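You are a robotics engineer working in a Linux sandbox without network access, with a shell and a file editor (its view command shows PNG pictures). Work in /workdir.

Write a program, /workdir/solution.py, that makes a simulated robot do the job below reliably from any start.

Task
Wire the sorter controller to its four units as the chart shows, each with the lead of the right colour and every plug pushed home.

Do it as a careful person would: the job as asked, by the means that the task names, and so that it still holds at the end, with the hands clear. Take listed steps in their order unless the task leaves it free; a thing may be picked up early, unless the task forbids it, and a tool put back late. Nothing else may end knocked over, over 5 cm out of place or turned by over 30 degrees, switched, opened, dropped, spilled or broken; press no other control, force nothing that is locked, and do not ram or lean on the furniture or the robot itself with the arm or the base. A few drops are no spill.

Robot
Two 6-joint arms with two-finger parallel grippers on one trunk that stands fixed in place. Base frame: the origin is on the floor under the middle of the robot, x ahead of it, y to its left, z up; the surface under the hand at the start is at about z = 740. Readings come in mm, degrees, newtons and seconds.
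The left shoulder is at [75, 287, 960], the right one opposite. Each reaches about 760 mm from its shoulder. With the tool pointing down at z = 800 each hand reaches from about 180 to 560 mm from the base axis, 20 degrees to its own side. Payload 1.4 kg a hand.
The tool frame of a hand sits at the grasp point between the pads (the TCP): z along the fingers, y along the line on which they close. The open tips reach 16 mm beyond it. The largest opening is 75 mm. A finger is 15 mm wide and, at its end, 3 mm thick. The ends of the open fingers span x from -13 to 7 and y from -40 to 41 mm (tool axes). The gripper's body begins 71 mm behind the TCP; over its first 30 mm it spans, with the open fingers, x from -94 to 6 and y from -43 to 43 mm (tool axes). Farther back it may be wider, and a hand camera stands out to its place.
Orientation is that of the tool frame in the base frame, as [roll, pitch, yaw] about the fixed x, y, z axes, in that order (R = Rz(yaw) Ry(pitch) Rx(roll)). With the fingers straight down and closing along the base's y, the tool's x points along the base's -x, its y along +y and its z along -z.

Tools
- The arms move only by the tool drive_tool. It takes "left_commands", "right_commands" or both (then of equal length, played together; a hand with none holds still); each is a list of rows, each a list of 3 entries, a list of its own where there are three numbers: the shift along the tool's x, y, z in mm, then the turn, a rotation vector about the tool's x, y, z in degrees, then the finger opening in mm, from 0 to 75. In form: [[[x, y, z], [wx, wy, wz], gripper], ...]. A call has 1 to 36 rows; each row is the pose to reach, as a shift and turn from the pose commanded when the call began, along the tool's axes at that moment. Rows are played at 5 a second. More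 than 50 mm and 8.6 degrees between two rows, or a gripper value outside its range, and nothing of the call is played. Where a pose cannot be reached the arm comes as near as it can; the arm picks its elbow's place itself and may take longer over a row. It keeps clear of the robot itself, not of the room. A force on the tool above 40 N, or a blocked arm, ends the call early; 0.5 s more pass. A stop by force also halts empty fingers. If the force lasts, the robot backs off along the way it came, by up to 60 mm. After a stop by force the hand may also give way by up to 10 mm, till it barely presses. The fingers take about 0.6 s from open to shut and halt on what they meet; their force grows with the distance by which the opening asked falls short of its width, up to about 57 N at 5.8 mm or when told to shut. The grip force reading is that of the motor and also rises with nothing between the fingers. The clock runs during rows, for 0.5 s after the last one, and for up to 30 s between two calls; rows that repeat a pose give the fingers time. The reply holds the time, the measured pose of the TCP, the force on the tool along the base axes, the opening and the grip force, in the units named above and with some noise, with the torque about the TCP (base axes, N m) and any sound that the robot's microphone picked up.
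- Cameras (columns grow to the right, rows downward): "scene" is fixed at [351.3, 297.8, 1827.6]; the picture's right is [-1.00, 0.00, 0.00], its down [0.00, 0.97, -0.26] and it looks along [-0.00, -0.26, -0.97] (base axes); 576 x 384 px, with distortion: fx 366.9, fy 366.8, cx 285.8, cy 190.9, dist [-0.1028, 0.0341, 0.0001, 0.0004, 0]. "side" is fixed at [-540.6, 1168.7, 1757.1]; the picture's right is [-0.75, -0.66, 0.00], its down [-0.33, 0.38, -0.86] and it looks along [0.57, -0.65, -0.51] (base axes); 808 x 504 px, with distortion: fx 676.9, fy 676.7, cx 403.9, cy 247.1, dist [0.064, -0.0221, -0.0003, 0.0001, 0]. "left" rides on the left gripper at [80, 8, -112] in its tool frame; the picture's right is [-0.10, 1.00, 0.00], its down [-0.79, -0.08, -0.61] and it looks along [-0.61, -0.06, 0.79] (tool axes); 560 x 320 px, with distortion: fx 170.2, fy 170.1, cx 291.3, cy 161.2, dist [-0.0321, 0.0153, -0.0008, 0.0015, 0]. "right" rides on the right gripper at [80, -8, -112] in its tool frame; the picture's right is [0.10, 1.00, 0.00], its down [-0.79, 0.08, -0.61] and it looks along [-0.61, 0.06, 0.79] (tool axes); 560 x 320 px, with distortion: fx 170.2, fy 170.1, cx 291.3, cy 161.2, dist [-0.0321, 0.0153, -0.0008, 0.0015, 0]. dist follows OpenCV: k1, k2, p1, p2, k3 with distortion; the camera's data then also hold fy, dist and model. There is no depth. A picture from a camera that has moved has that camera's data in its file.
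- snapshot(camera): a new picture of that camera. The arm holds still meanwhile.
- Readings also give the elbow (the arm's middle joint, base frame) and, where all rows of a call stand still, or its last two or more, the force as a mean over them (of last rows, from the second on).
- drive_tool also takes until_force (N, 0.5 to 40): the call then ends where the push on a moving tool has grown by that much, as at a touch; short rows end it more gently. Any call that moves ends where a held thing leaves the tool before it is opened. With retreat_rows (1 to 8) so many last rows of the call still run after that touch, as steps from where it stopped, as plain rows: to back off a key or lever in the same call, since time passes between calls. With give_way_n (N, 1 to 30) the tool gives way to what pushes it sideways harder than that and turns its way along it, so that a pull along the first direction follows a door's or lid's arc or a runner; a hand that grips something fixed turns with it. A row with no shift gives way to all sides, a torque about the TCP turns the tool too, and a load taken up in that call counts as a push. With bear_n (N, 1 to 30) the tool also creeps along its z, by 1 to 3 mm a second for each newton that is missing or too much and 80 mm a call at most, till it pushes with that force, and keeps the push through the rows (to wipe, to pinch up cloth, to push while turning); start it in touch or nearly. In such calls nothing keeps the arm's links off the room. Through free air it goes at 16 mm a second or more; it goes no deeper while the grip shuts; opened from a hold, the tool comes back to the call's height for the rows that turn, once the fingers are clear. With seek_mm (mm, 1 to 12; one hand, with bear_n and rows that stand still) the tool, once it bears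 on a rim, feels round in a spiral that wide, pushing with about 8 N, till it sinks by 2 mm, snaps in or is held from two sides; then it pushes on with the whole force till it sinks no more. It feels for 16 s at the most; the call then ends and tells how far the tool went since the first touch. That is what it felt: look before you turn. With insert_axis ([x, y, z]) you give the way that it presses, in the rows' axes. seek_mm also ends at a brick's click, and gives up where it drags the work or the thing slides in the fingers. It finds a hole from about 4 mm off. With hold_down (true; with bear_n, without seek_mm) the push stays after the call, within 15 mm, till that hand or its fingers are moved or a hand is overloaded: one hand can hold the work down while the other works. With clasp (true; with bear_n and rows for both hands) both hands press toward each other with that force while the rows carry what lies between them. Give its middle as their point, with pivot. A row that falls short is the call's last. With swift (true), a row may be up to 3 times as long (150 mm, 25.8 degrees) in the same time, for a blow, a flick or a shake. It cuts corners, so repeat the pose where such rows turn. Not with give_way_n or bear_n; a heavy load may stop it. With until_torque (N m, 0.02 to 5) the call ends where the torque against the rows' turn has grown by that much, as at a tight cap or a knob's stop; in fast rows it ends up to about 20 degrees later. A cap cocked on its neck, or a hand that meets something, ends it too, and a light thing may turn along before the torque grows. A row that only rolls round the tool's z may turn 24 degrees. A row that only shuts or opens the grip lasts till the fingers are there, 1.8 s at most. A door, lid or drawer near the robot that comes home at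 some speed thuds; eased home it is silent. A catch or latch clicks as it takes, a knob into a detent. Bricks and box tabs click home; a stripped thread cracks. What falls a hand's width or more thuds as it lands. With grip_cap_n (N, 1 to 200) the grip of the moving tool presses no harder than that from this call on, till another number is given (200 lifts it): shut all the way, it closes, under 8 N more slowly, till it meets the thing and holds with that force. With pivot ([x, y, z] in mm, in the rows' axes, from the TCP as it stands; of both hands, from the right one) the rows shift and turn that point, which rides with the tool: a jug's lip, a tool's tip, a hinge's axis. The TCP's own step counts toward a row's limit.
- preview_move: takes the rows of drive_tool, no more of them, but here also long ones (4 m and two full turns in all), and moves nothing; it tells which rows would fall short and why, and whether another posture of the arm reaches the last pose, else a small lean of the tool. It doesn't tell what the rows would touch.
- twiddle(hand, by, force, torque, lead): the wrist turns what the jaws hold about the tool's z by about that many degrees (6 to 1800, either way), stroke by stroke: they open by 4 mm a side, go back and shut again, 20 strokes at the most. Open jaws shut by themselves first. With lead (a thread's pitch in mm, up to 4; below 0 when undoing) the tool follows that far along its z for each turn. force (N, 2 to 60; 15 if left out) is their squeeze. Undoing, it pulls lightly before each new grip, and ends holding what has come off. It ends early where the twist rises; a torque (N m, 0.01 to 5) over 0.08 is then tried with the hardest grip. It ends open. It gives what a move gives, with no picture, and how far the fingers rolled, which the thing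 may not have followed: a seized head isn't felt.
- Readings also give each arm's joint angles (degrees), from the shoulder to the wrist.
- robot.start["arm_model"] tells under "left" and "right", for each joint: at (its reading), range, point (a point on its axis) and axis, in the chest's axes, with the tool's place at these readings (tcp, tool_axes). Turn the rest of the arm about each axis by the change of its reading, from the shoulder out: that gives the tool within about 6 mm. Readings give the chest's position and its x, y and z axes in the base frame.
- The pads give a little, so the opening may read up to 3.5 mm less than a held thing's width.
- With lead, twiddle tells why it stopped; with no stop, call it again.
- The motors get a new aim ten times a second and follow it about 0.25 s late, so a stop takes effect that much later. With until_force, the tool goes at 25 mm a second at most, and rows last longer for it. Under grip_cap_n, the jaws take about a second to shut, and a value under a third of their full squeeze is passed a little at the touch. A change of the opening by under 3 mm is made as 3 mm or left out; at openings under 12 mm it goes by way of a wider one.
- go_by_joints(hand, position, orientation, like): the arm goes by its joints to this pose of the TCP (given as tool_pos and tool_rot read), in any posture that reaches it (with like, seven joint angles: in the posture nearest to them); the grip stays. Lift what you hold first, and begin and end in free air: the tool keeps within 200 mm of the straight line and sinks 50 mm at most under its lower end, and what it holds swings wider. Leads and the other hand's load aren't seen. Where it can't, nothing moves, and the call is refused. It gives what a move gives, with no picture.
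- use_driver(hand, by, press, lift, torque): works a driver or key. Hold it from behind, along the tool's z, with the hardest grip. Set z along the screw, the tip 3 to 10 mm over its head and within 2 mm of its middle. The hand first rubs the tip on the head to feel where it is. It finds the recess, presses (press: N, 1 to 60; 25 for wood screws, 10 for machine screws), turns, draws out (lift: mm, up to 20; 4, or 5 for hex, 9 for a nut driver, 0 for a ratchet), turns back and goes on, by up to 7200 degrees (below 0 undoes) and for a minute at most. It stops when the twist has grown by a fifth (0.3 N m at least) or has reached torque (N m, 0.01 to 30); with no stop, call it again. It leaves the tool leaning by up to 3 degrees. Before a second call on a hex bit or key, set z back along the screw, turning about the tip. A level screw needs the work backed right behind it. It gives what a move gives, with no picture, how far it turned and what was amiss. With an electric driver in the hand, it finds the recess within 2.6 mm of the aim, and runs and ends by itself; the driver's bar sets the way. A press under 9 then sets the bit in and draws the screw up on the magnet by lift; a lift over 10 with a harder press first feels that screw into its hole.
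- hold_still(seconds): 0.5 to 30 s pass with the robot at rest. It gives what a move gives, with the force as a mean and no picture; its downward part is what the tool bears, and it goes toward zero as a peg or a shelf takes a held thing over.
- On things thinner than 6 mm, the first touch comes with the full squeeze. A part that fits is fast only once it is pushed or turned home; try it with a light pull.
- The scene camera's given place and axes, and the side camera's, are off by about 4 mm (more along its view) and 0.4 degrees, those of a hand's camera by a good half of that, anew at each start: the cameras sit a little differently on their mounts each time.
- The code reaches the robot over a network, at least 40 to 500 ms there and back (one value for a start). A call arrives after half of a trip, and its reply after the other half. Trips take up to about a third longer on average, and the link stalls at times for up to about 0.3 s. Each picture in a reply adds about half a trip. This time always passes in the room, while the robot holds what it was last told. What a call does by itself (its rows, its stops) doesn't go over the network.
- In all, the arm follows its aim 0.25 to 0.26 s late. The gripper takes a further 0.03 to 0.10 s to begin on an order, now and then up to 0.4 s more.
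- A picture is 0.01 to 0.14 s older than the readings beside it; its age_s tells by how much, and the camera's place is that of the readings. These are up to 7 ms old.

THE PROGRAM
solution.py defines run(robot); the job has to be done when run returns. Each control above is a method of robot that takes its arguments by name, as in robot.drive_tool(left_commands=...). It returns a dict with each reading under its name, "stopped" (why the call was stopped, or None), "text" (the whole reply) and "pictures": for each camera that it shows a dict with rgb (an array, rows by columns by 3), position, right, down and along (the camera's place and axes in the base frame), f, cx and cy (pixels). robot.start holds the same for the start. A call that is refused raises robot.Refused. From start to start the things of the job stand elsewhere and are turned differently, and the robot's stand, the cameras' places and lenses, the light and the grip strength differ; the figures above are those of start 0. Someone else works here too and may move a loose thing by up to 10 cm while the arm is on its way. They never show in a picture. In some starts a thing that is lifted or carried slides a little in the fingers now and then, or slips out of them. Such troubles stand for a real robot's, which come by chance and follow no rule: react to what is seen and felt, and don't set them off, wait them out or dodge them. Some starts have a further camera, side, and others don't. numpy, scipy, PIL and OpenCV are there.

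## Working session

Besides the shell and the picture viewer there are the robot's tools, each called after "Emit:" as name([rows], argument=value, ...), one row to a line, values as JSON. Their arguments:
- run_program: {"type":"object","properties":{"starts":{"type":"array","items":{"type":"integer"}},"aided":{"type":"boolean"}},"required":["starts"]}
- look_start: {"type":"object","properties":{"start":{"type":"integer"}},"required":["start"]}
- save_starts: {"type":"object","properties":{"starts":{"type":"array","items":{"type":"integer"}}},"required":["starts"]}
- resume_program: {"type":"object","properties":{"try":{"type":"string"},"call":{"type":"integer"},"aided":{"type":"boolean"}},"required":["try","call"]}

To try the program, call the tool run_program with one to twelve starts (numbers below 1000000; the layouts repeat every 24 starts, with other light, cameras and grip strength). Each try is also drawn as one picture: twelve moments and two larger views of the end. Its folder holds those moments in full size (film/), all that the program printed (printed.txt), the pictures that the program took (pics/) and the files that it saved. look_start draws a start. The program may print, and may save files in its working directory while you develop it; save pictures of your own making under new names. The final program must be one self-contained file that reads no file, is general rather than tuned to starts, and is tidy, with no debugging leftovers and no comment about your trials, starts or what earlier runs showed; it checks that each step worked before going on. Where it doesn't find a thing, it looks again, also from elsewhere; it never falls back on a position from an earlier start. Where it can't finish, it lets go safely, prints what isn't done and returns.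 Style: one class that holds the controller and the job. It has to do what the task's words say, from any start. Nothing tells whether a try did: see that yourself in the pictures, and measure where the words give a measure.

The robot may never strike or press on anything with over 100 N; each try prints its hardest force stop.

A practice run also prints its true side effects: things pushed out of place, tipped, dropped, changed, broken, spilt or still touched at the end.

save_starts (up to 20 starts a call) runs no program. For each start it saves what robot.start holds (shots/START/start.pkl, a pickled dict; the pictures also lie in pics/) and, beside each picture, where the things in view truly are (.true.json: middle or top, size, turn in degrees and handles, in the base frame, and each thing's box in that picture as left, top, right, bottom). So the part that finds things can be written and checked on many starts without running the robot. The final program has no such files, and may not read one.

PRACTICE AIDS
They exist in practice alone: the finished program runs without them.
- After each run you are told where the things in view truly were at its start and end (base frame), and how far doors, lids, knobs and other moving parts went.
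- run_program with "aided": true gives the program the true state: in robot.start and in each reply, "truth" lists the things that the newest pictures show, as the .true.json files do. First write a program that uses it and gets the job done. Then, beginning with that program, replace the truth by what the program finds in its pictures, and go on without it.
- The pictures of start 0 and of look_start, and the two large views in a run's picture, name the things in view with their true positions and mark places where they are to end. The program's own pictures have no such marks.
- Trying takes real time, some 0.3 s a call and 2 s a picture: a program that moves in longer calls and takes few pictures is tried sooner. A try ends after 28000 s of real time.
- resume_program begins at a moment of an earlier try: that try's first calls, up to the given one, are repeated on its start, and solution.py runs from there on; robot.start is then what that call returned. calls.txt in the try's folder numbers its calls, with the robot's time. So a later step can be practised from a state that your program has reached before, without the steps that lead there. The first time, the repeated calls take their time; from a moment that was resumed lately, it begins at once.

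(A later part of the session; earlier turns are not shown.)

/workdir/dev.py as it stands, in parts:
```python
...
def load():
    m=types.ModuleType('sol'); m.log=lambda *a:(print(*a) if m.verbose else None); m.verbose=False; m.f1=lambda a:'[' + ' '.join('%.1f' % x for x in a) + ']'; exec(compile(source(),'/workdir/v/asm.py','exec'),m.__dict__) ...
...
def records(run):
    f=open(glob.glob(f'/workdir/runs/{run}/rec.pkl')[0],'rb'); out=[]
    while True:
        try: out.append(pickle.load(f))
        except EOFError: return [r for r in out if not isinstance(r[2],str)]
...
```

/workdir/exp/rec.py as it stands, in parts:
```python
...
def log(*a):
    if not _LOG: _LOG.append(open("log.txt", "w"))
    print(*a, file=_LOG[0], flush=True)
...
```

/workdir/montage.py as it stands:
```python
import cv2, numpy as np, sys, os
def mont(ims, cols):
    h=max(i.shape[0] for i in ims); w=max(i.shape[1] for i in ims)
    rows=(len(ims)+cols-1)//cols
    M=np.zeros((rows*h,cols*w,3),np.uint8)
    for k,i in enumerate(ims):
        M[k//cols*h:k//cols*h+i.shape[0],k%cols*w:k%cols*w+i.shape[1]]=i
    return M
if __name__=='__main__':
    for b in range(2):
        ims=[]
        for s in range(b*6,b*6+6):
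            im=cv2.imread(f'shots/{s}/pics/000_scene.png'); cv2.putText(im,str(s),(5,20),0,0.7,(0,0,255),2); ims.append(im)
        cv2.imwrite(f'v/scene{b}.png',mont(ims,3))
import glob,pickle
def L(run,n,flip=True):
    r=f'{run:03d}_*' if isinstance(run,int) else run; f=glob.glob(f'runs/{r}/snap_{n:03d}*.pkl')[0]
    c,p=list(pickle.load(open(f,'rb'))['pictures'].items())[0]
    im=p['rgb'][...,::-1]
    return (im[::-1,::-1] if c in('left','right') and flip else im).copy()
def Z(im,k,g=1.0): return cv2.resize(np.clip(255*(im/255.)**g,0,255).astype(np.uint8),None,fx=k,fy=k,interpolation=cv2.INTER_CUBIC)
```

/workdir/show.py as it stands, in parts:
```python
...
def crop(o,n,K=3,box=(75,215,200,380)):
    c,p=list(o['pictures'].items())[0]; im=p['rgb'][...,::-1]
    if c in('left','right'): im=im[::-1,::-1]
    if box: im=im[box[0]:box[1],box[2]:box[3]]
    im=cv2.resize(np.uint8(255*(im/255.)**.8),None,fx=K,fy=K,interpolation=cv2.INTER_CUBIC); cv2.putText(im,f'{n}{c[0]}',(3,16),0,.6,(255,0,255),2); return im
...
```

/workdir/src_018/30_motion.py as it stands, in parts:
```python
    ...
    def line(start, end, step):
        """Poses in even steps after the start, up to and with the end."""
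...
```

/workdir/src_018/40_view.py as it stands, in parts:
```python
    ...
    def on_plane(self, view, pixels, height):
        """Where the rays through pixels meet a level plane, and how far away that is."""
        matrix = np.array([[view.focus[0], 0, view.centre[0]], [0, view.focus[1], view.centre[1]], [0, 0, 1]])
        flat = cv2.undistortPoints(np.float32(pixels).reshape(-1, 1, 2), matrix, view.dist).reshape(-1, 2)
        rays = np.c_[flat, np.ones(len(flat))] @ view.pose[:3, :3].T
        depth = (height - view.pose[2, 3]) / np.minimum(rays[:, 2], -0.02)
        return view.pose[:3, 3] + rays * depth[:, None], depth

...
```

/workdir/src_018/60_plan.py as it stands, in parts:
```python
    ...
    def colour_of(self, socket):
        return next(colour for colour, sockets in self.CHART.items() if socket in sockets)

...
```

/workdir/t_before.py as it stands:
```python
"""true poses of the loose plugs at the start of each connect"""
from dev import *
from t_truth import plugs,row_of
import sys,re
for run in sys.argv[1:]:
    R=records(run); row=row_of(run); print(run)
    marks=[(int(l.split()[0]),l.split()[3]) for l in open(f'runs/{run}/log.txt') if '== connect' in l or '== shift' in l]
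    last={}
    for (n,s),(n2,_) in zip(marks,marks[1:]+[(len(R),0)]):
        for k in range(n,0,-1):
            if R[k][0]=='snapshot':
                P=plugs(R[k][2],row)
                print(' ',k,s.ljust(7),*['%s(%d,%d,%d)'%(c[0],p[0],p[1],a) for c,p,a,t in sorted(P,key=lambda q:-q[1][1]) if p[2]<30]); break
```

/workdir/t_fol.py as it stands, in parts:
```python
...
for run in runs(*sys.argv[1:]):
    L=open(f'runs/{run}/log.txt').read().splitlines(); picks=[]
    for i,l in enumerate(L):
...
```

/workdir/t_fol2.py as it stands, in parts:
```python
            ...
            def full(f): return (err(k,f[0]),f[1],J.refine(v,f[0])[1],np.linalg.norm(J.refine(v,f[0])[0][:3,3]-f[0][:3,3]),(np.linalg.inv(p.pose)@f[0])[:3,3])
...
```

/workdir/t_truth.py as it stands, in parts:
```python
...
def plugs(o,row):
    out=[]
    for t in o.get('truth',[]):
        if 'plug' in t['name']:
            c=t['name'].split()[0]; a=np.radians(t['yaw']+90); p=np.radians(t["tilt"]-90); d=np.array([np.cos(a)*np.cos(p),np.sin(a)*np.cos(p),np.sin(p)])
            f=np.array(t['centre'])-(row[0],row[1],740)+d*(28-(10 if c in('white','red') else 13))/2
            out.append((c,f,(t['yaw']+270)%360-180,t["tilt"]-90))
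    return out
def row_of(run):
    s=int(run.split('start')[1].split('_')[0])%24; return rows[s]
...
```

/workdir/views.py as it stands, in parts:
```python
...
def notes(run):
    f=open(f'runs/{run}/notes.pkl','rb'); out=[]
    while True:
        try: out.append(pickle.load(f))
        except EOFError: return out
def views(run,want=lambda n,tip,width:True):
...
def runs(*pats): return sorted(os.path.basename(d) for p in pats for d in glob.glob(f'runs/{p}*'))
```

```bash
cd /workdir && sed -n '/^66 ==/,/^157 ==/p' runs/018_start23/log.txt | cut -c1-230; python3 t_before.py 018_start23
```

```text
66 == connect A 118.3
66 pick {'hand': 'left', 'tilt': 38, 'slant': 1, 'opening': 34, 'aside': 0, 'roll': 0} 0.18
69    follow 0.88 [-53.9 -35.6 7.4][-4.8 -0.3 -0.2]0.75 [-52.4 -35.8 7.2][-5.0 0.9 -0.8]0.77 1.83
71    follow 0.71 [-56.3 -35.3 7.0][-5.1 0.6 0.0]0.55
73    miss [-0.3 0.8 7.4] [-2.9, 3.2, 4.4]
75    miss [0.4 1.8 5.6] [-2.4, 1.9, 2.7]
77    miss [1.4 2.0 4.9] [-2.4, 2.8, 2.8]
78    STOP stopped in row 3 (left hand): the force on the tool passed its limit at 40 N (the readings are from after the stop); the commanded pose is now the measured one
79    shut 14.8 55.0
80    grip [0.2 -0.0 0.4] [-0.1 -1.4 0.1] 0.42 tip [-21.4 3.4 -3.5] row 0.69
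80    suits [8.3 35.2 74.5]
81    heard pop
82    grip [-0.0 -0.2 2.1] [-0.1 0.9 -0.0] 0.54 tip [-21.3 4.2 -4.4] row 0.79
82    suits [7.7 33.4 74.3]
85    trim [-0.3 -2.2 0.4]
86    feel 0 [-1.6 3.0 -3.5] [-0.6 8.1 -0.2]
89    grip [0.1 0.0 -0.2] [-0.1 0.2 -0.0] 0.60 tip [-21.4 4.0 -4.2] row 0.75
89    suits [7.5 33.6 74.2]
92    trim [-0.9 0.4 -0.3]
93    feel 0 [-1.6 -0.9 -1.5] [-0.9 7.8 0.7]
94    feel 2.5 [-0.9 7.8 0.7] [-1.0 -2.3 2.1]
95    heard snap
95    push 22 0 [8.3 -0.4 4.7] {'pop', 'snap'}
100    seat A -0.4 0.58 0.19 row 0.81
100    seat B -0.3 0.73 1.00 row 0.81
104    seat A -0.1 0.69 0.30 row 0.79
104    seat B -1.1 0.85 1.00 row 0.79
104    seat D -3.3 0.12 -1.00 row 0.79
109 view right [-86.8 -9.8 111.8] 0.93 w1.8(-78,-424,-3,0) y2.1(-59,407,3,0) b*2.2(-30,-121,17,0) b1.9(65,-394,19,0) r*1.9(-7,-7,-102,0) r1.7(-95,230,27,0)
109 == connect D 193.7
109 haul left 23 [-27.0 151.0 -33.3 1.0] 20 40 0
117    pinch 0.0 [-27.8 151.3 -2.3]
118    pinched {'white': 0.0, 'yellow': 0.0, 'blue': 0.0, 'red': 0.0}
123 view right [-116.8 -120.6 113.3] 0.92 w*1.7(-86,-356,-33,0) y2.1(-59,407,3,0) b*2.0(-30,-121,18,0) b1.9(65,-394,19,0) r*1.9(-5,-3,-97,0) r1.7(-95,230,27,0)
125 view right [-91.5 -3.5 111.6] 0.93 w1.7(-86,-356,-33,0) y2.1(-59,407,3,0) b*2.1(-30,-121,19,0) b1.9(65,-394,19,0) r*1.8(-7,-7,-100,0) r1.7(-95,230,27,0)
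125 == connect D 224.0
125 == unplug B 224.0
130    miss [3.4 2.2 2.3] [-2.3, -1.9, 0.5]
131    shut 14.6 58.7
132    heard pop
132    push -14 0.0 [-2.9 0.1 -3.0] {'pop', 'snap'}
133    push -21 0.0 [-24.1 -2.4 -12.5] {'pop', 'snap'}
134 put down [-85.0 35.0 8.0] 38
142    seat A 0.1 0.67 1.00 row 0.82
142    seat B 1.9 0.12 -1.00 row 0.82
144 view left [-91.2 -18.5 108.4] 0.83 w1.7(-86,-356,-33,0) y*1.9(-78,45,10,0) y2.1(-59,407,3,0) b*2.0(-30,-122,16,0) b1.9(65,-394,19,0) r*2.0(-5,-19,-53,0) r1.7(-95,230,27,0)
144 == connect D 258.0
144 haul left 19 [-57.6 112.8 -58.3 0.9] 0 25 0
150    pinch 3.2 [-55.8 111.8 -1.5]
151    pinched {'white': 0.0, 'yellow': 0.0, 'blue': 0.0, 'red': 0.04}
157 view right [-117.7 -122.9 111.4] 0.96 w1.7(-86,-356,-33,0) y2.1(-59,407,3,0) y*1.5(-90,29,8,0) b*2.0(-30,-121,18,0) b1.9(65,-394,19,0) r*1.9(-94,8,-14,0) r1.7(-95,230,27,0)
157 == connect C 285.2
018_start23
  13 B       y(-59,407,6) r(-87,359,15) r(-10,79,15) y(-20,19,6) w(-56,-36,-3) b(-30,-121,20) b(66,-394,20) w(-78,-425,-3)
  38 D       y(-58,407,0) r(-87,359,15) r(-10,79,15) w(-56,-36,-3) b(-30,-121,20) b(66,-394,20) w(-78,-425,-3)
  66 A       y(-74,343,-14) r(-95,227,25) w(-56,-36,-3) b(-30,-121,20) b(66,-394,20) w(-78,-425,-3)
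  109 D       y(-74,343,-15) r(-117,311,43) r(-8,-6,-74) b(-30,-121,20) w(-87,-355,-34) b(66,-394,20)
  125 D       y(-74,343,-15) r(-117,313,41) r(-8,-5,-70) b(-30,-121,20) w(-87,-355,-34) b(66,-394,20)
  144 D       y(-74,342,-29) r(-116,316,37) y(-79,44,9) r(-7,-18,-54) b(-30,-121,20) w(-86,-338,-23) b(66,-394,20)
  157 C       y(-74,342,-28) y(-93,26,5) r(-253,10,158) r(-98,8,4) b(-30,-121,20) w(-86,-337,-25) b(66,-394,20)
  181 COUNTER y(-74,342,-28) r(-252,36,154) y(-93,26,5) r(-98,8,4) b(-28,-303,5) w(-86,-337,-25)
  207 BELT    y(-74,342,-28) r(-252,36,154) y(-93,26,5) r(-98,8,4) w(-86,-337,-25)
  230 D       y(-74,342,-28) r(-241,31,166) y(-93,26,4) r(-135,14,12)
  281 B       y(-74,342,-28) y(-92,31,7) r(-254,-26,124)
  305 SENSOR  y(-74,344,-25) r(-254,-26,124)
```

```bash
cd /workdir && cat show.py t_truth.py; python3 t_truth.py 018_start23 red,white 60 160
```

```text
"""show.py RUN n1 n2 ... : crops of the hand pictures of a recorded run"""
from dev import *
from montage import mont
import sys
def crop(o,n,K=3,box=(75,215,200,380)):
    c,p=list(o['pictures'].items())[0]; im=p['rgb'][...,::-1]
    if c in('left','right'): im=im[::-1,::-1]
    if box: im=im[box[0]:box[1],box[2]:box[3]]
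    im=cv2.resize(np.uint8(255*(im/255.)**.8),None,fx=K,fy=K,interpolation=cv2.INTER_CUBIC); cv2.putText(im,f'{n}{c[0]}',(3,16),0,.6,(255,0,255),2); return im
if __name__=='__main__':
    R=records(sys.argv[1]); full='f' in sys.argv; ns=[int(a) for a in sys.argv[2:] if a!='f']
    near=lambda n:next(k for k in range(n,0,-1) if R[k][0]=='snapshot')
    ims=[crop(R[near(n)][2],near(n),1,None) if full else crop(R[near(n)][2],near(n),2.5,(100,240,190,370)) for n in ns]
    cv2.imwrite('/workdir/v/a.png',mont(ims,min(len(ims),3 if full else 4)))
"""true plug places (front, heading, pitch; row frame) whenever they change"""
from dev import *
import sys
rows=pickle.load(open('v/rows.pkl','rb'))
def plugs(o,row):
    out=[]
    for t in o.get('truth',[]):
        if 'plug' in t['name']:
            c=t['name'].split()[0]; a=np.radians(t['yaw']+90); p=np.radians(t["tilt"]-90); d=np.array([np.cos(a)*np.cos(p),np.sin(a)*np.cos(p),np.sin(p)])
            f=np.array(t['centre'])-(row[0],row[1],740)+d*(28-(10 if c in('white','red') else 13))/2
            out.append((c,f,(t['yaw']+270)%360-180,t["tilt"]-90))
    return out
def row_of(run):
    s=int(run.split('start')[1].split('_')[0])%24; return rows[s]
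if __name__=='__main__':
    run=sys.argv[1]; R=records(run); row=row_of(run); cols=sys.argv[2]; lo,hi=(int(sys.argv[3]),int(sys.argv[4])) if len(sys.argv)>3 else (0,9999)
    last=[]
    for n,(name,kw,o) in enumerate(R):
        if isinstance(o,str): continue
        new=[]
        for c,f,a,p in plugs(o,row):
            if c[0] not in cols: continue
            if not any(c==c2 and np.abs(f-f2).max()<1.3 and abs(a-a2)<2.5 for c2,f2,a2,p2 in last):
                new.append('%s(%.0f,%.0f,%.0f|%d,%d)'%(c[0],*f,a,p))
                same=[i for i,x in enumerate(last) if x[0]==c]
                if len(same)>=2: last.pop(min(same,key=lambda i:np.linalg.norm(last[i][1]-f)))
                last.append((c,f,a,p))
        if new and lo<=n<=hi: print(n,*new,end=' ; ')
    print()
72 r(-97,226,7|29,0) ; 76 r(-97,223,7|27,0) ; 78 r(-101,213,7|25,0) w(-54,-38,7|-5,1) ; 81 r(-114,290,7|12,0) r(-32,-15,14|-53,-30) w(-42,72,31|-1,0) w(-85,-362,7|-29,0) ; 83 r(-115,297,7|30,0) r(-14,-12,6|-64,-33) w(-15,70,37|-2,0) w(-86,-360,7|-30,0) ; 85 r(-18,-9,7|-72,-28) w(-10,78,33|-1,-1) w(-86,-359,7|-33,0) ; 86 r(-115,299,7|28,0) r(-9,-4,7|-74,-28) w(-10,83,36|-2,0) w(-88,-357,7|-35,0) ; 87 r(-116,304,7|21,0) r(-8,-3,9|-54,-17) w(-38,77,30|-1,0) ; 88 r(-8,-1,9|-51,-21) ; 90 r(-117,308,7|35,0) r(-8,-9,8|-63,-26) w(-17,74,36|-2,0) ; 92 r(-117,308,7|38,0) r(-12,-11,8|-69,-23) w(-10,73,34|-2,-1) ; 93 r(-117,311,7|35,0) r(-8,-1,8|-69,-27) w(-10,81,36|-2,0) ; 94 r(-117,311,7|40,0) r(-8,-7,8|-69,-24) w(-8,75,38|0,1) ; 95 r(-118,312,7|45,0) r(-8,-8,7|-74,-25) w(-0,75,39|0,-2) ; 97 r(-9,-6,7|-74,-27) w(-0,75,37|0,2) ; 115 r(-9,-4,8|-74,-28) ; 117 r(-117,312,7|42,0) ; 119 r(-8,-5,8|-70,-26) ; 132 r(-117,317,7|37,0) r(-8,-19,7|-55,-2) w(-87,-355,7|-32,0) ; 133 w(-87,-351,7|-29,0) ; 135 w(-88,-348,7|-33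,0) ; 138 w(-89,-340,7|-34,0) ; 139 w(-87,-338,7|-23,0) ; 152 r(-200,199,7|17,0) r(-35,4,7|6,-2) ; 153 r(-220,-10,-241|158,-60) r(-91,5,7|2,-20) ; 154 r(-261,30,-252|157,-58) r(-98,8,7|1,-19) ; 155 r(-243,22,-251|156,-56) r(-98,9,7|4,-18) ; 156 r(-248,13,-252|157,-59) ; 157 r(-253,10,-251|158,-60) ; 158 r(-255,31,-250|155,-55) ; 159 r(-253,35,-251|153,-55) ; 160 r(-254,28,-250|154,-56) ; 
```

```bash
cd /workdir && python3 show.py 018_start23 66 71 80 109 144 151 f
```

```text
(no output)
```

View /workdir/v/a.png

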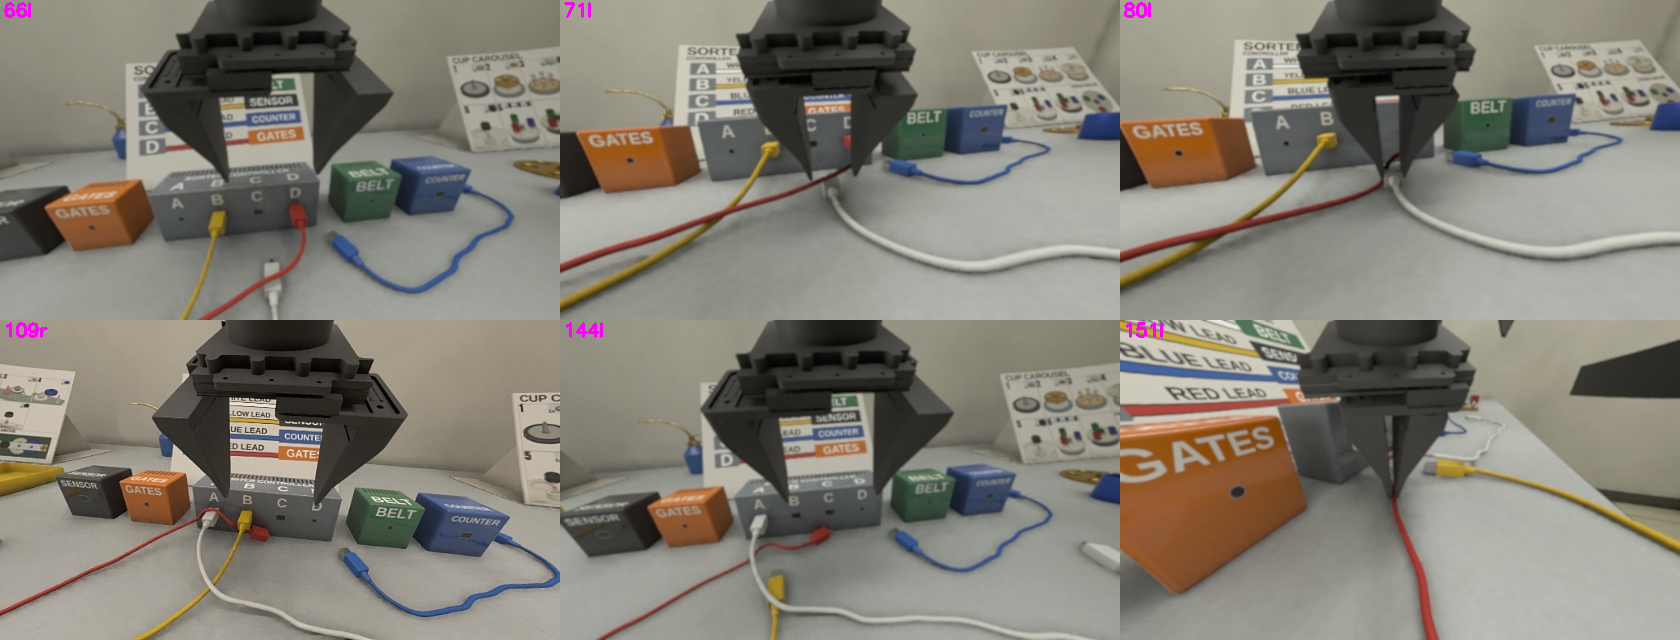

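```bash
cd /workdir && cat > t_x.py <<'E'
"""crops of the picks that were flagged as crossed: view from above, and after the grip"""
from dev import *
from montage import mont
import sys
m=load(); S=m.SorterWiring
from views import notes,runs
from t_truth import plugs,row_of
ims=[]
for run in runs(*sys.argv[1:]):
    L=open(f'runs/{run}/log.txt').read().splitlines(); R=None
    for i,l in enumerate(L):
        w=l.split()
        if len(w)>1 and w[1]=='pick' and float(w[-1])>.05:
            R=R or records(run); looks={n:v for n,t,v in notes(run) if t=='look'}; n=int(w[0]); s=L[i-1].split()[-2]
            g=[int(x.split()[0]) for x in L[i+1:i+10] if ' grip ' in x][:1]; f=[int(x.split()[0]) for x in L[i+1:i+3] if 'follow' in x][:1]
            if not g: continue
            out=[]
            for k,K,c in ((f[0],3,None),(g[0],2,(280,165))):
                im=list(R[k][2]['pictures'].values())[0]['rgb'][::-1,::-1,::-1]; c=c or (275,185); h=int(85/K*1.0); wd=int(100/K)
                out.append(cv2.resize(np.uint8(255*(im[c[1]-h:c[1]+h,c[0]-wd:c[0]+wd]/255.)**.8),(200,170),interpolation=cv2.INTER_CUBIC))
            im=np.hstack(out); cv2.putText(im,f'{run[1:3]}/{run[9:]} {n} {s} {w[-1]}',(3,14),0,.5,(255,0,255),2); ims.append(im)
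print(len(ims)); cv2.imwrite('v/a.png',mont(ims,4))
E
python3 t_x.py 018_
```

```text
24
```

View /workdir/v/a.png

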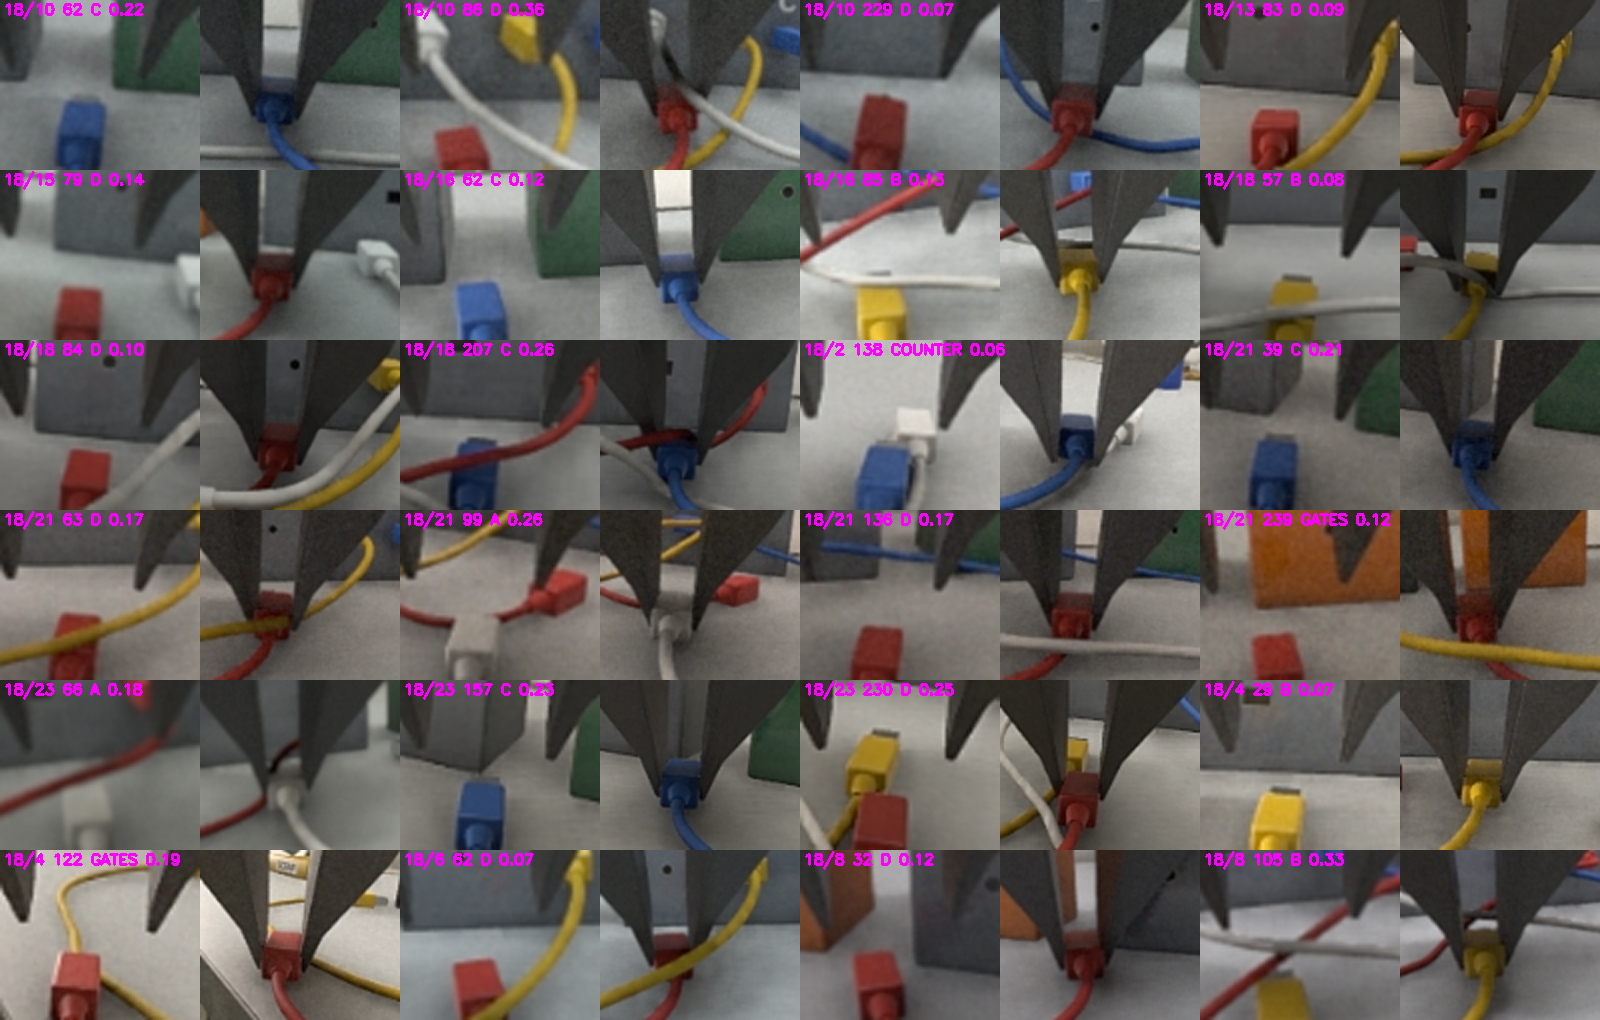

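```bash
cd /workdir && cat > t_lane.py <<'E'
"""where the lead of a freshly seated inner plug lies"""
from views import *
import sys
OUT=[]
for run in runs(*sys.argv[1:]):
    L=open(f'runs/{run}/log.txt').read().splitlines(); want={}
    for i,l in enumerate(L):
        w=l.split()
        if len(w)>3 and w[1]=='==' and w[2]=='connect' and w[3] in 'ABCD':
            for x in L[i+1:]:
                if '==' in x: break
                if ' seat '+w[3] in x: want[int(x.split()[0])]=(w[3],int(w[0])); break
    R=records(run); row=row_of(run)
    for J,v in views(run,lambda n,t,w:n in want):
        s,n0=want[v.n]; c=J.colour_of(s); side=np.sign(S.SOCKETS[S.CHART[c][1]])
        before=sorted([f for cc,f,a,p in plugs(R[n0][2],row) if cc==c],key=lambda f:side*f[1])
        mask=(v.colours[c]>.7)&(v.unblocked>0)&(v.depth<400)
        px=np.argwhere(mask)[:,::-1].astype(float)
        P=J.on_plane(v,px,10.)[0]
        d=np.hypot(P[:,0],P[:,1]-S.SOCKETS[s]); h=np.interp(d,(40,60,130),(37,28,3))
        for _ in range(3):
            P=J.on_plane(v,px,h)[0]; d=np.hypot(P[:,0],P[:,1]-S.SOCKETS[s]); h=np.interp(d,(40,60,130),(37,28,3))
        OUT.append((run,s,np.c_[P[:,0],side*(P[:,1]-S.SOCKETS[s])],[(f[0],side*(f[1]-S.SOCKETS[s])) for f in before]))
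pickle.dump(OUT,open('v/lanes.pkl','wb'))
im=np.full((4*260,4*340,3),255,np.uint8)
for k,s in enumerate('ABCD'):
    o=np.array([(k%2)*680+160,(k//2)*520+20]); f=lambda x,y:(int(o[0]+2*y),int(o[1]-2*x))
    for x in range(0,-221,-20): cv2.line(im,f(x,-60),f(x,240),(220,220,220)); cv2.putText(im,str(x),f(x,-80),0,.4,(0,0,0))
    for y in range(-60,241,20): cv2.line(im,f(0,y),f(-220,y),(220,220,220)); cv2.putText(im,str(y),f(-228,y-5),0,.35,(0,0,0))
    cv2.putText(im,s,f(-15,200),0,1,(0,0,0),2)
    for i,(run,ss,P,b) in enumerate(OUT):
        if ss==s:
            col=tuple(int(c) for c in np.random.RandomState(i).randint(0,220,3))
            for x,y in P[::3]:
                if -220<x<0 and -60<y<240: cv2.circle(im,f(x,y),1,col,-1)
cv2.imwrite('v/a.png',im)
E
python3 t_lane.py 017_ 018_
```

```text
(no output)
```

View /workdir/v/a.png

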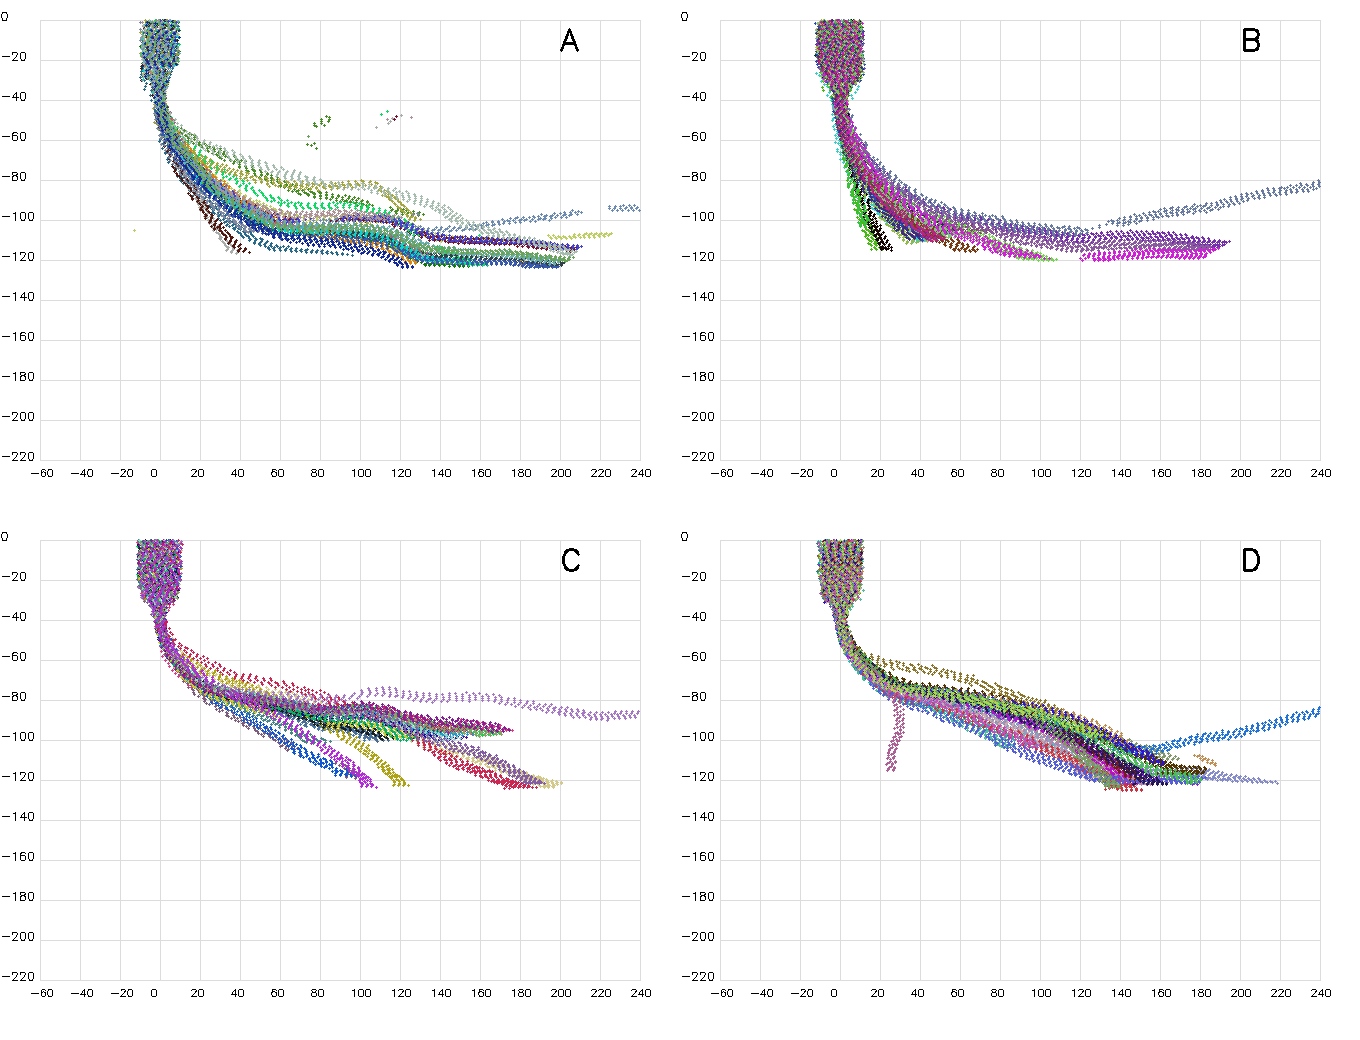

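```bash
cd /workdir && sed -n '/^30 ==/,/^55 ==/p' runs/018_start22/log.txt | cut -c1-200; python3 t_truth.py 018_start22 yellow 0 260; echo; sed -n '/^229 ==/,/^295 ==/p' runs/018_start8/log.txt | cut -c1-200 | grep -v suits;  python3 t_truth.py 018_start8 blue,white 203 300
```

```text
30 == connect B 49.9
30 pick {'hand': 'left', 'tilt': 38, 'slant': 1, 'opening': 34, 'aside': 0, 'roll': 0} 0.00
33    follow 0.91 [-148.0 14.5 7.1][-22.8 -0.1 0.2]0.53 [-143.0 13.6 7.1][-19.5 0.6 -0.0]0.69 2.01
35    follow 0.75 [-148.8 16.0 7.0][-19.0 -0.2 -0.0]0.57 [-140.5 12.7 6.9][-20.0 0.4 -0.2]0.52 1.83
37    miss [1.5 1.0 1.2] [-1.6, 0.8, 2.3]
38    shut 19.2 50.8
42 view left [-175.1 15.8 113.6] 0.89 w*2.0(-100,-29,17,0) w2.0(7,-404,15,0) y*1.9(-148,18,-19,0) y2.1(-133,404,-3,0) b2.1(-81,-382,-6,0) b2.0(-48,-92,-5,0) r1.8(-49,92,-23,0) r1.8(-44,349,0,0)
42 == connect B 68.1
42 pick {'hand': 'left', 'tilt': 38, 'slant': 1, 'opening': 34, 'aside': 0, 'roll': 0} 0.00
45    follow 0.92 [-147.2 17.9 7.1][-18.6 -0.0 -0.1]0.54 [-141.7 17.3 7.0][-14.4 0.4 -0.2]0.68 1.97
47    follow 0.66 [-148.0 19.2 7.1][-17.2 -0.6 -0.1]0.58 [-140.6 16.3 6.9][-19.2 0.3 -0.0]0.56 1.82
49    miss [0.5 -3.8 0.4] [-2.6, 0.5, 1.2]
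50    shut 18.5 51.7
55 view right [-134.6 -90.4 110.7] 0.95 w*1.9(-100,-28,19,0) w2.0(7,-404,15,0) y2.1(-133,404,-3,0) y*1.7(-148,21,-19,0) b*2.1(-48,-92,-4,0) b2.1(-81,-382,-6,0) r*1.9(-47,92,22,0) r1.8(-44,349,0,0)
55 == connect C 89.8
0 y(-134,404,10|-3,-2) y(-153,15,10|-21,0) w(-101,-30,7|16,0) w(8,-404,7|16,0) ; 38 y(-151,19,10|-18,0) ; 50 y(-152,17,9|-19,0) ; 113 w(-100,-32,8|17,0) ; 115 w(-42,74,34|0,-1) w(-48,-365,7|-20,0) ; 117 w(-18,75,38|0,0) w(-51,-364,7|-21,0) ; 119 w(-10,74,40|-1,1) ; 120 w(-8,75,38|-2,1) w(-53,-363,7|-23,0) ; 121 w(-0,75,38|0,1) ; 136 y(-150,22,10|-15,1) ; 182 w(-40,-361,7|-25,0) ; 184 w(-46,-363,7|-28,0) ; 211 w(-44,-361,7|-30,0) ; 213 w(-43,-187,32|0,1) ; 215 w(-18,-187,37|0,0) ; 217 w(-10,-185,38|0,0) ; 219 w(-1,-185,38|0,1) ; 239 y(-135,408,10|-2,-2) ; 241 y(-45,294,33|-2,-2) y(-153,33,9|12,0) ; 243 y(-23,292,40|-2,-2) ; 245 y(-18,293,39|-1,-2) ; 246 y(-13,300,43|-2,-1) y(-153,31,7|13,0) ; 247 y(-12,289,39|0,-3) ; 248 y(-4,290,39|-1,-3) ; 249 y(-1,290,39|-1,-3) ; 

229 == connect COUNTER 391.0
229 pick {'hand': 'right', 'tilt': 38, 'slant': 1, 'opening': 34, 'aside': 0, 'roll': 0} 0.02
232    follow 0.72 [-96.8 -166.5 7.2][85.2 -1.1 -0.8]0.56
234    follow 0.74 [-97.5 -167.8 6.9][85.9 -0.5 -0.3]0.58
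236    miss [-1.0 -6.9 2.0] [-0.8, -0.3, 2.0]
238    miss [-0.6 -7.5 1.1] [0.4, -1.0, 1.7]
240    miss [0.2 -6.0 0.7] [1.9, 0.1, 0.7]
241    shut 0.3 53.4
245 view right [-174.2 -167.9 110.5] 0.87 b*2.0(-89,-158,87,0)
245 == connect COUNTER 414.4
245 pick {'hand': 'right', 'tilt': 38, 'slant': 1, 'opening': 34, 'aside': 0, 'roll': 0} 0.01
248    follow 0.74 [-92.3 -157.5 7.1][89.4 -1.8 -0.4]0.61
250    follow 0.67 [-91.3 -157.1 7.3][88.8 -0.8 -0.7]0.65
252    miss [-0.6 -9.4 4.7] [-1.3, -1.7, 4.0]
254    miss [-0.3 -9.3 3.9] [0.7, -0.8, 3.4]
256    miss [0.3 -9.5 2.9] [2.6, -1.2, 2.9]
257    shut 14.9 53.8
258    grip [-0.0 -0.0 -0.0] [-0.0 0.1 -0.0] 0.56 tip [-21.9 -2.1 -3.7] row 0.67
259    STOP stopped in row 5 (right hand): the held thing left the tool; the commanded pose is now the measured one
264 view right [-174.6 -158.5 111.8] 0.85 b*2.0(-83,-160,89,0)
264 == connect COUNTER 442.3
264 pick {'hand': 'right', 'tilt': 38, 'slant': 1, 'opening': 34, 'aside': 0, 'roll': 0} 0.02
267    follow 0.66 [-84.3 -161.6 6.9][90.1 -0.5 -0.5]0.52
269    follow 0.70 [-84.0 -158.3 7.4][90.5 -1.3 -0.6]0.31
269    tilted [-85.5 -162.6 6.5] [70.3 -17.6 -1.0] 0.79
271    miss [1.6 -2.5 2.4] [0.2, -0.6, 0.4]
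272    shut 15.1 53.1
273    grip [0.1 0.3 1.1] [0.1 0.8 -0.1] 0.62 tip [-22.0 -1.6 -5.2] row 0.80
275    grip [0.1 -0.0 0.8] [0.2 1.1 -0.1] 0.80 tip [-22.2 -1.0 -5.6] row 0.78
278    trim [-0.3 -0.6 -0.4]
279    feel 0 [1.1 0.8 0.6] [2.9 3.5 -0.3]
280    push 22 0 [4.3 0.4 0.0] set()
281    feel 2.5 [4.3 0.4 0.0] [3.7 -1.1 0.2]
282    push 22 0 [8.1 -0.1 -0.0] set()
283    push 27 0 [9.0 -0.3 -0.0] set()
284    STOP stopped in row 10 (right hand): the arm was blocked; the commanded pose is now the measured one
284    push 27 6 [1.2 1.3 -3.7] set()
285    push 16 0.0 [1.4 0.0 -7.5] set()
286    STOP stopped in row 9 (right hand): the arm was blocked; the commanded pose is now the measured one
286    push 27 -10 [-13.4 -1.5 -16.3] set()
287    push 16 0.0 [1.1 -0.9 -9.1] set()
293    seat COUNTER 2.5 0.34 0.00 row 0.82
295 view right [-101.4 -291.7 115.6] 0.86 b*1.5(-19,-291,11,0)
295 == connect COUNTER 505.9
214 w(-42,-185,25|0,2) b(-131,-174,8|58,-9) ; 216 w(-16,-187,36|0,1) b(-111,-172,9|68,-17) ; 218 w(-10,-185,38|0,1) b(-106,-170,9|70,-18) ; 219 w(-7,-185,38|-1,1) b(-104,-170,9|70,-18) ; 220 w(-1,-185,38|0,1) b(-99,-169,8|71,-17) ; 233 b(-98,-166,8|71,-10) ; 235 b(-94,-158,7|74,0) ; 241 b(-92,-149,8|87,-2) ; 242 b(-89,-155,7|82,0) ; 243 b(-92,-159,8|82,-8) ; 249 b(-91,-157,7|83,-5) ; 251 b(-88,-152,7|85,-1) ; 257 b(-78,-146,7|87,0) ; 259 b(-87,-161,8|83,-12) ; 272 b(-84,-162,8|70,-13) ; 274 b(-46,-290,33|-1,4) ; 276 b(-21,-290,37|-1,3) ; 278 b(-13,-289,38|-1,3) ; 279 b(-11,-289,37|-3,3) ; 281 b(-11,-290,37|1,2) ; 282 b(-7,-290,37|-1,3) ; 284 b(-14,-289,34|0,0) ; 285 b(-14,-290,29|0,2) ; 286 b(-27,-292,22|0,-3) ; 287 b(-14,-291,28|-1,5) ; 288 b(-14,-291,26|-1,5) ; 289 b(-20,-291,7|11,0) ; 
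```

```bash
cd /workdir && python3 - <<'E'
from show import *
ims=[]
for run,ns in (('018_start22',(30,35,37)),('018_start8',(229,234,238,245,250,256))):
    R=records(run); near=lambda n:next(k for k in range(n,0,-1) if R[k][0]=='snapshot')
    ims+=[crop(R[near(n)][2],near(n),2,(60,260,150,410)) for n in ns]
cv2.imwrite('v/a.png',mont(ims,3))
E
```

```text
(no output)
```

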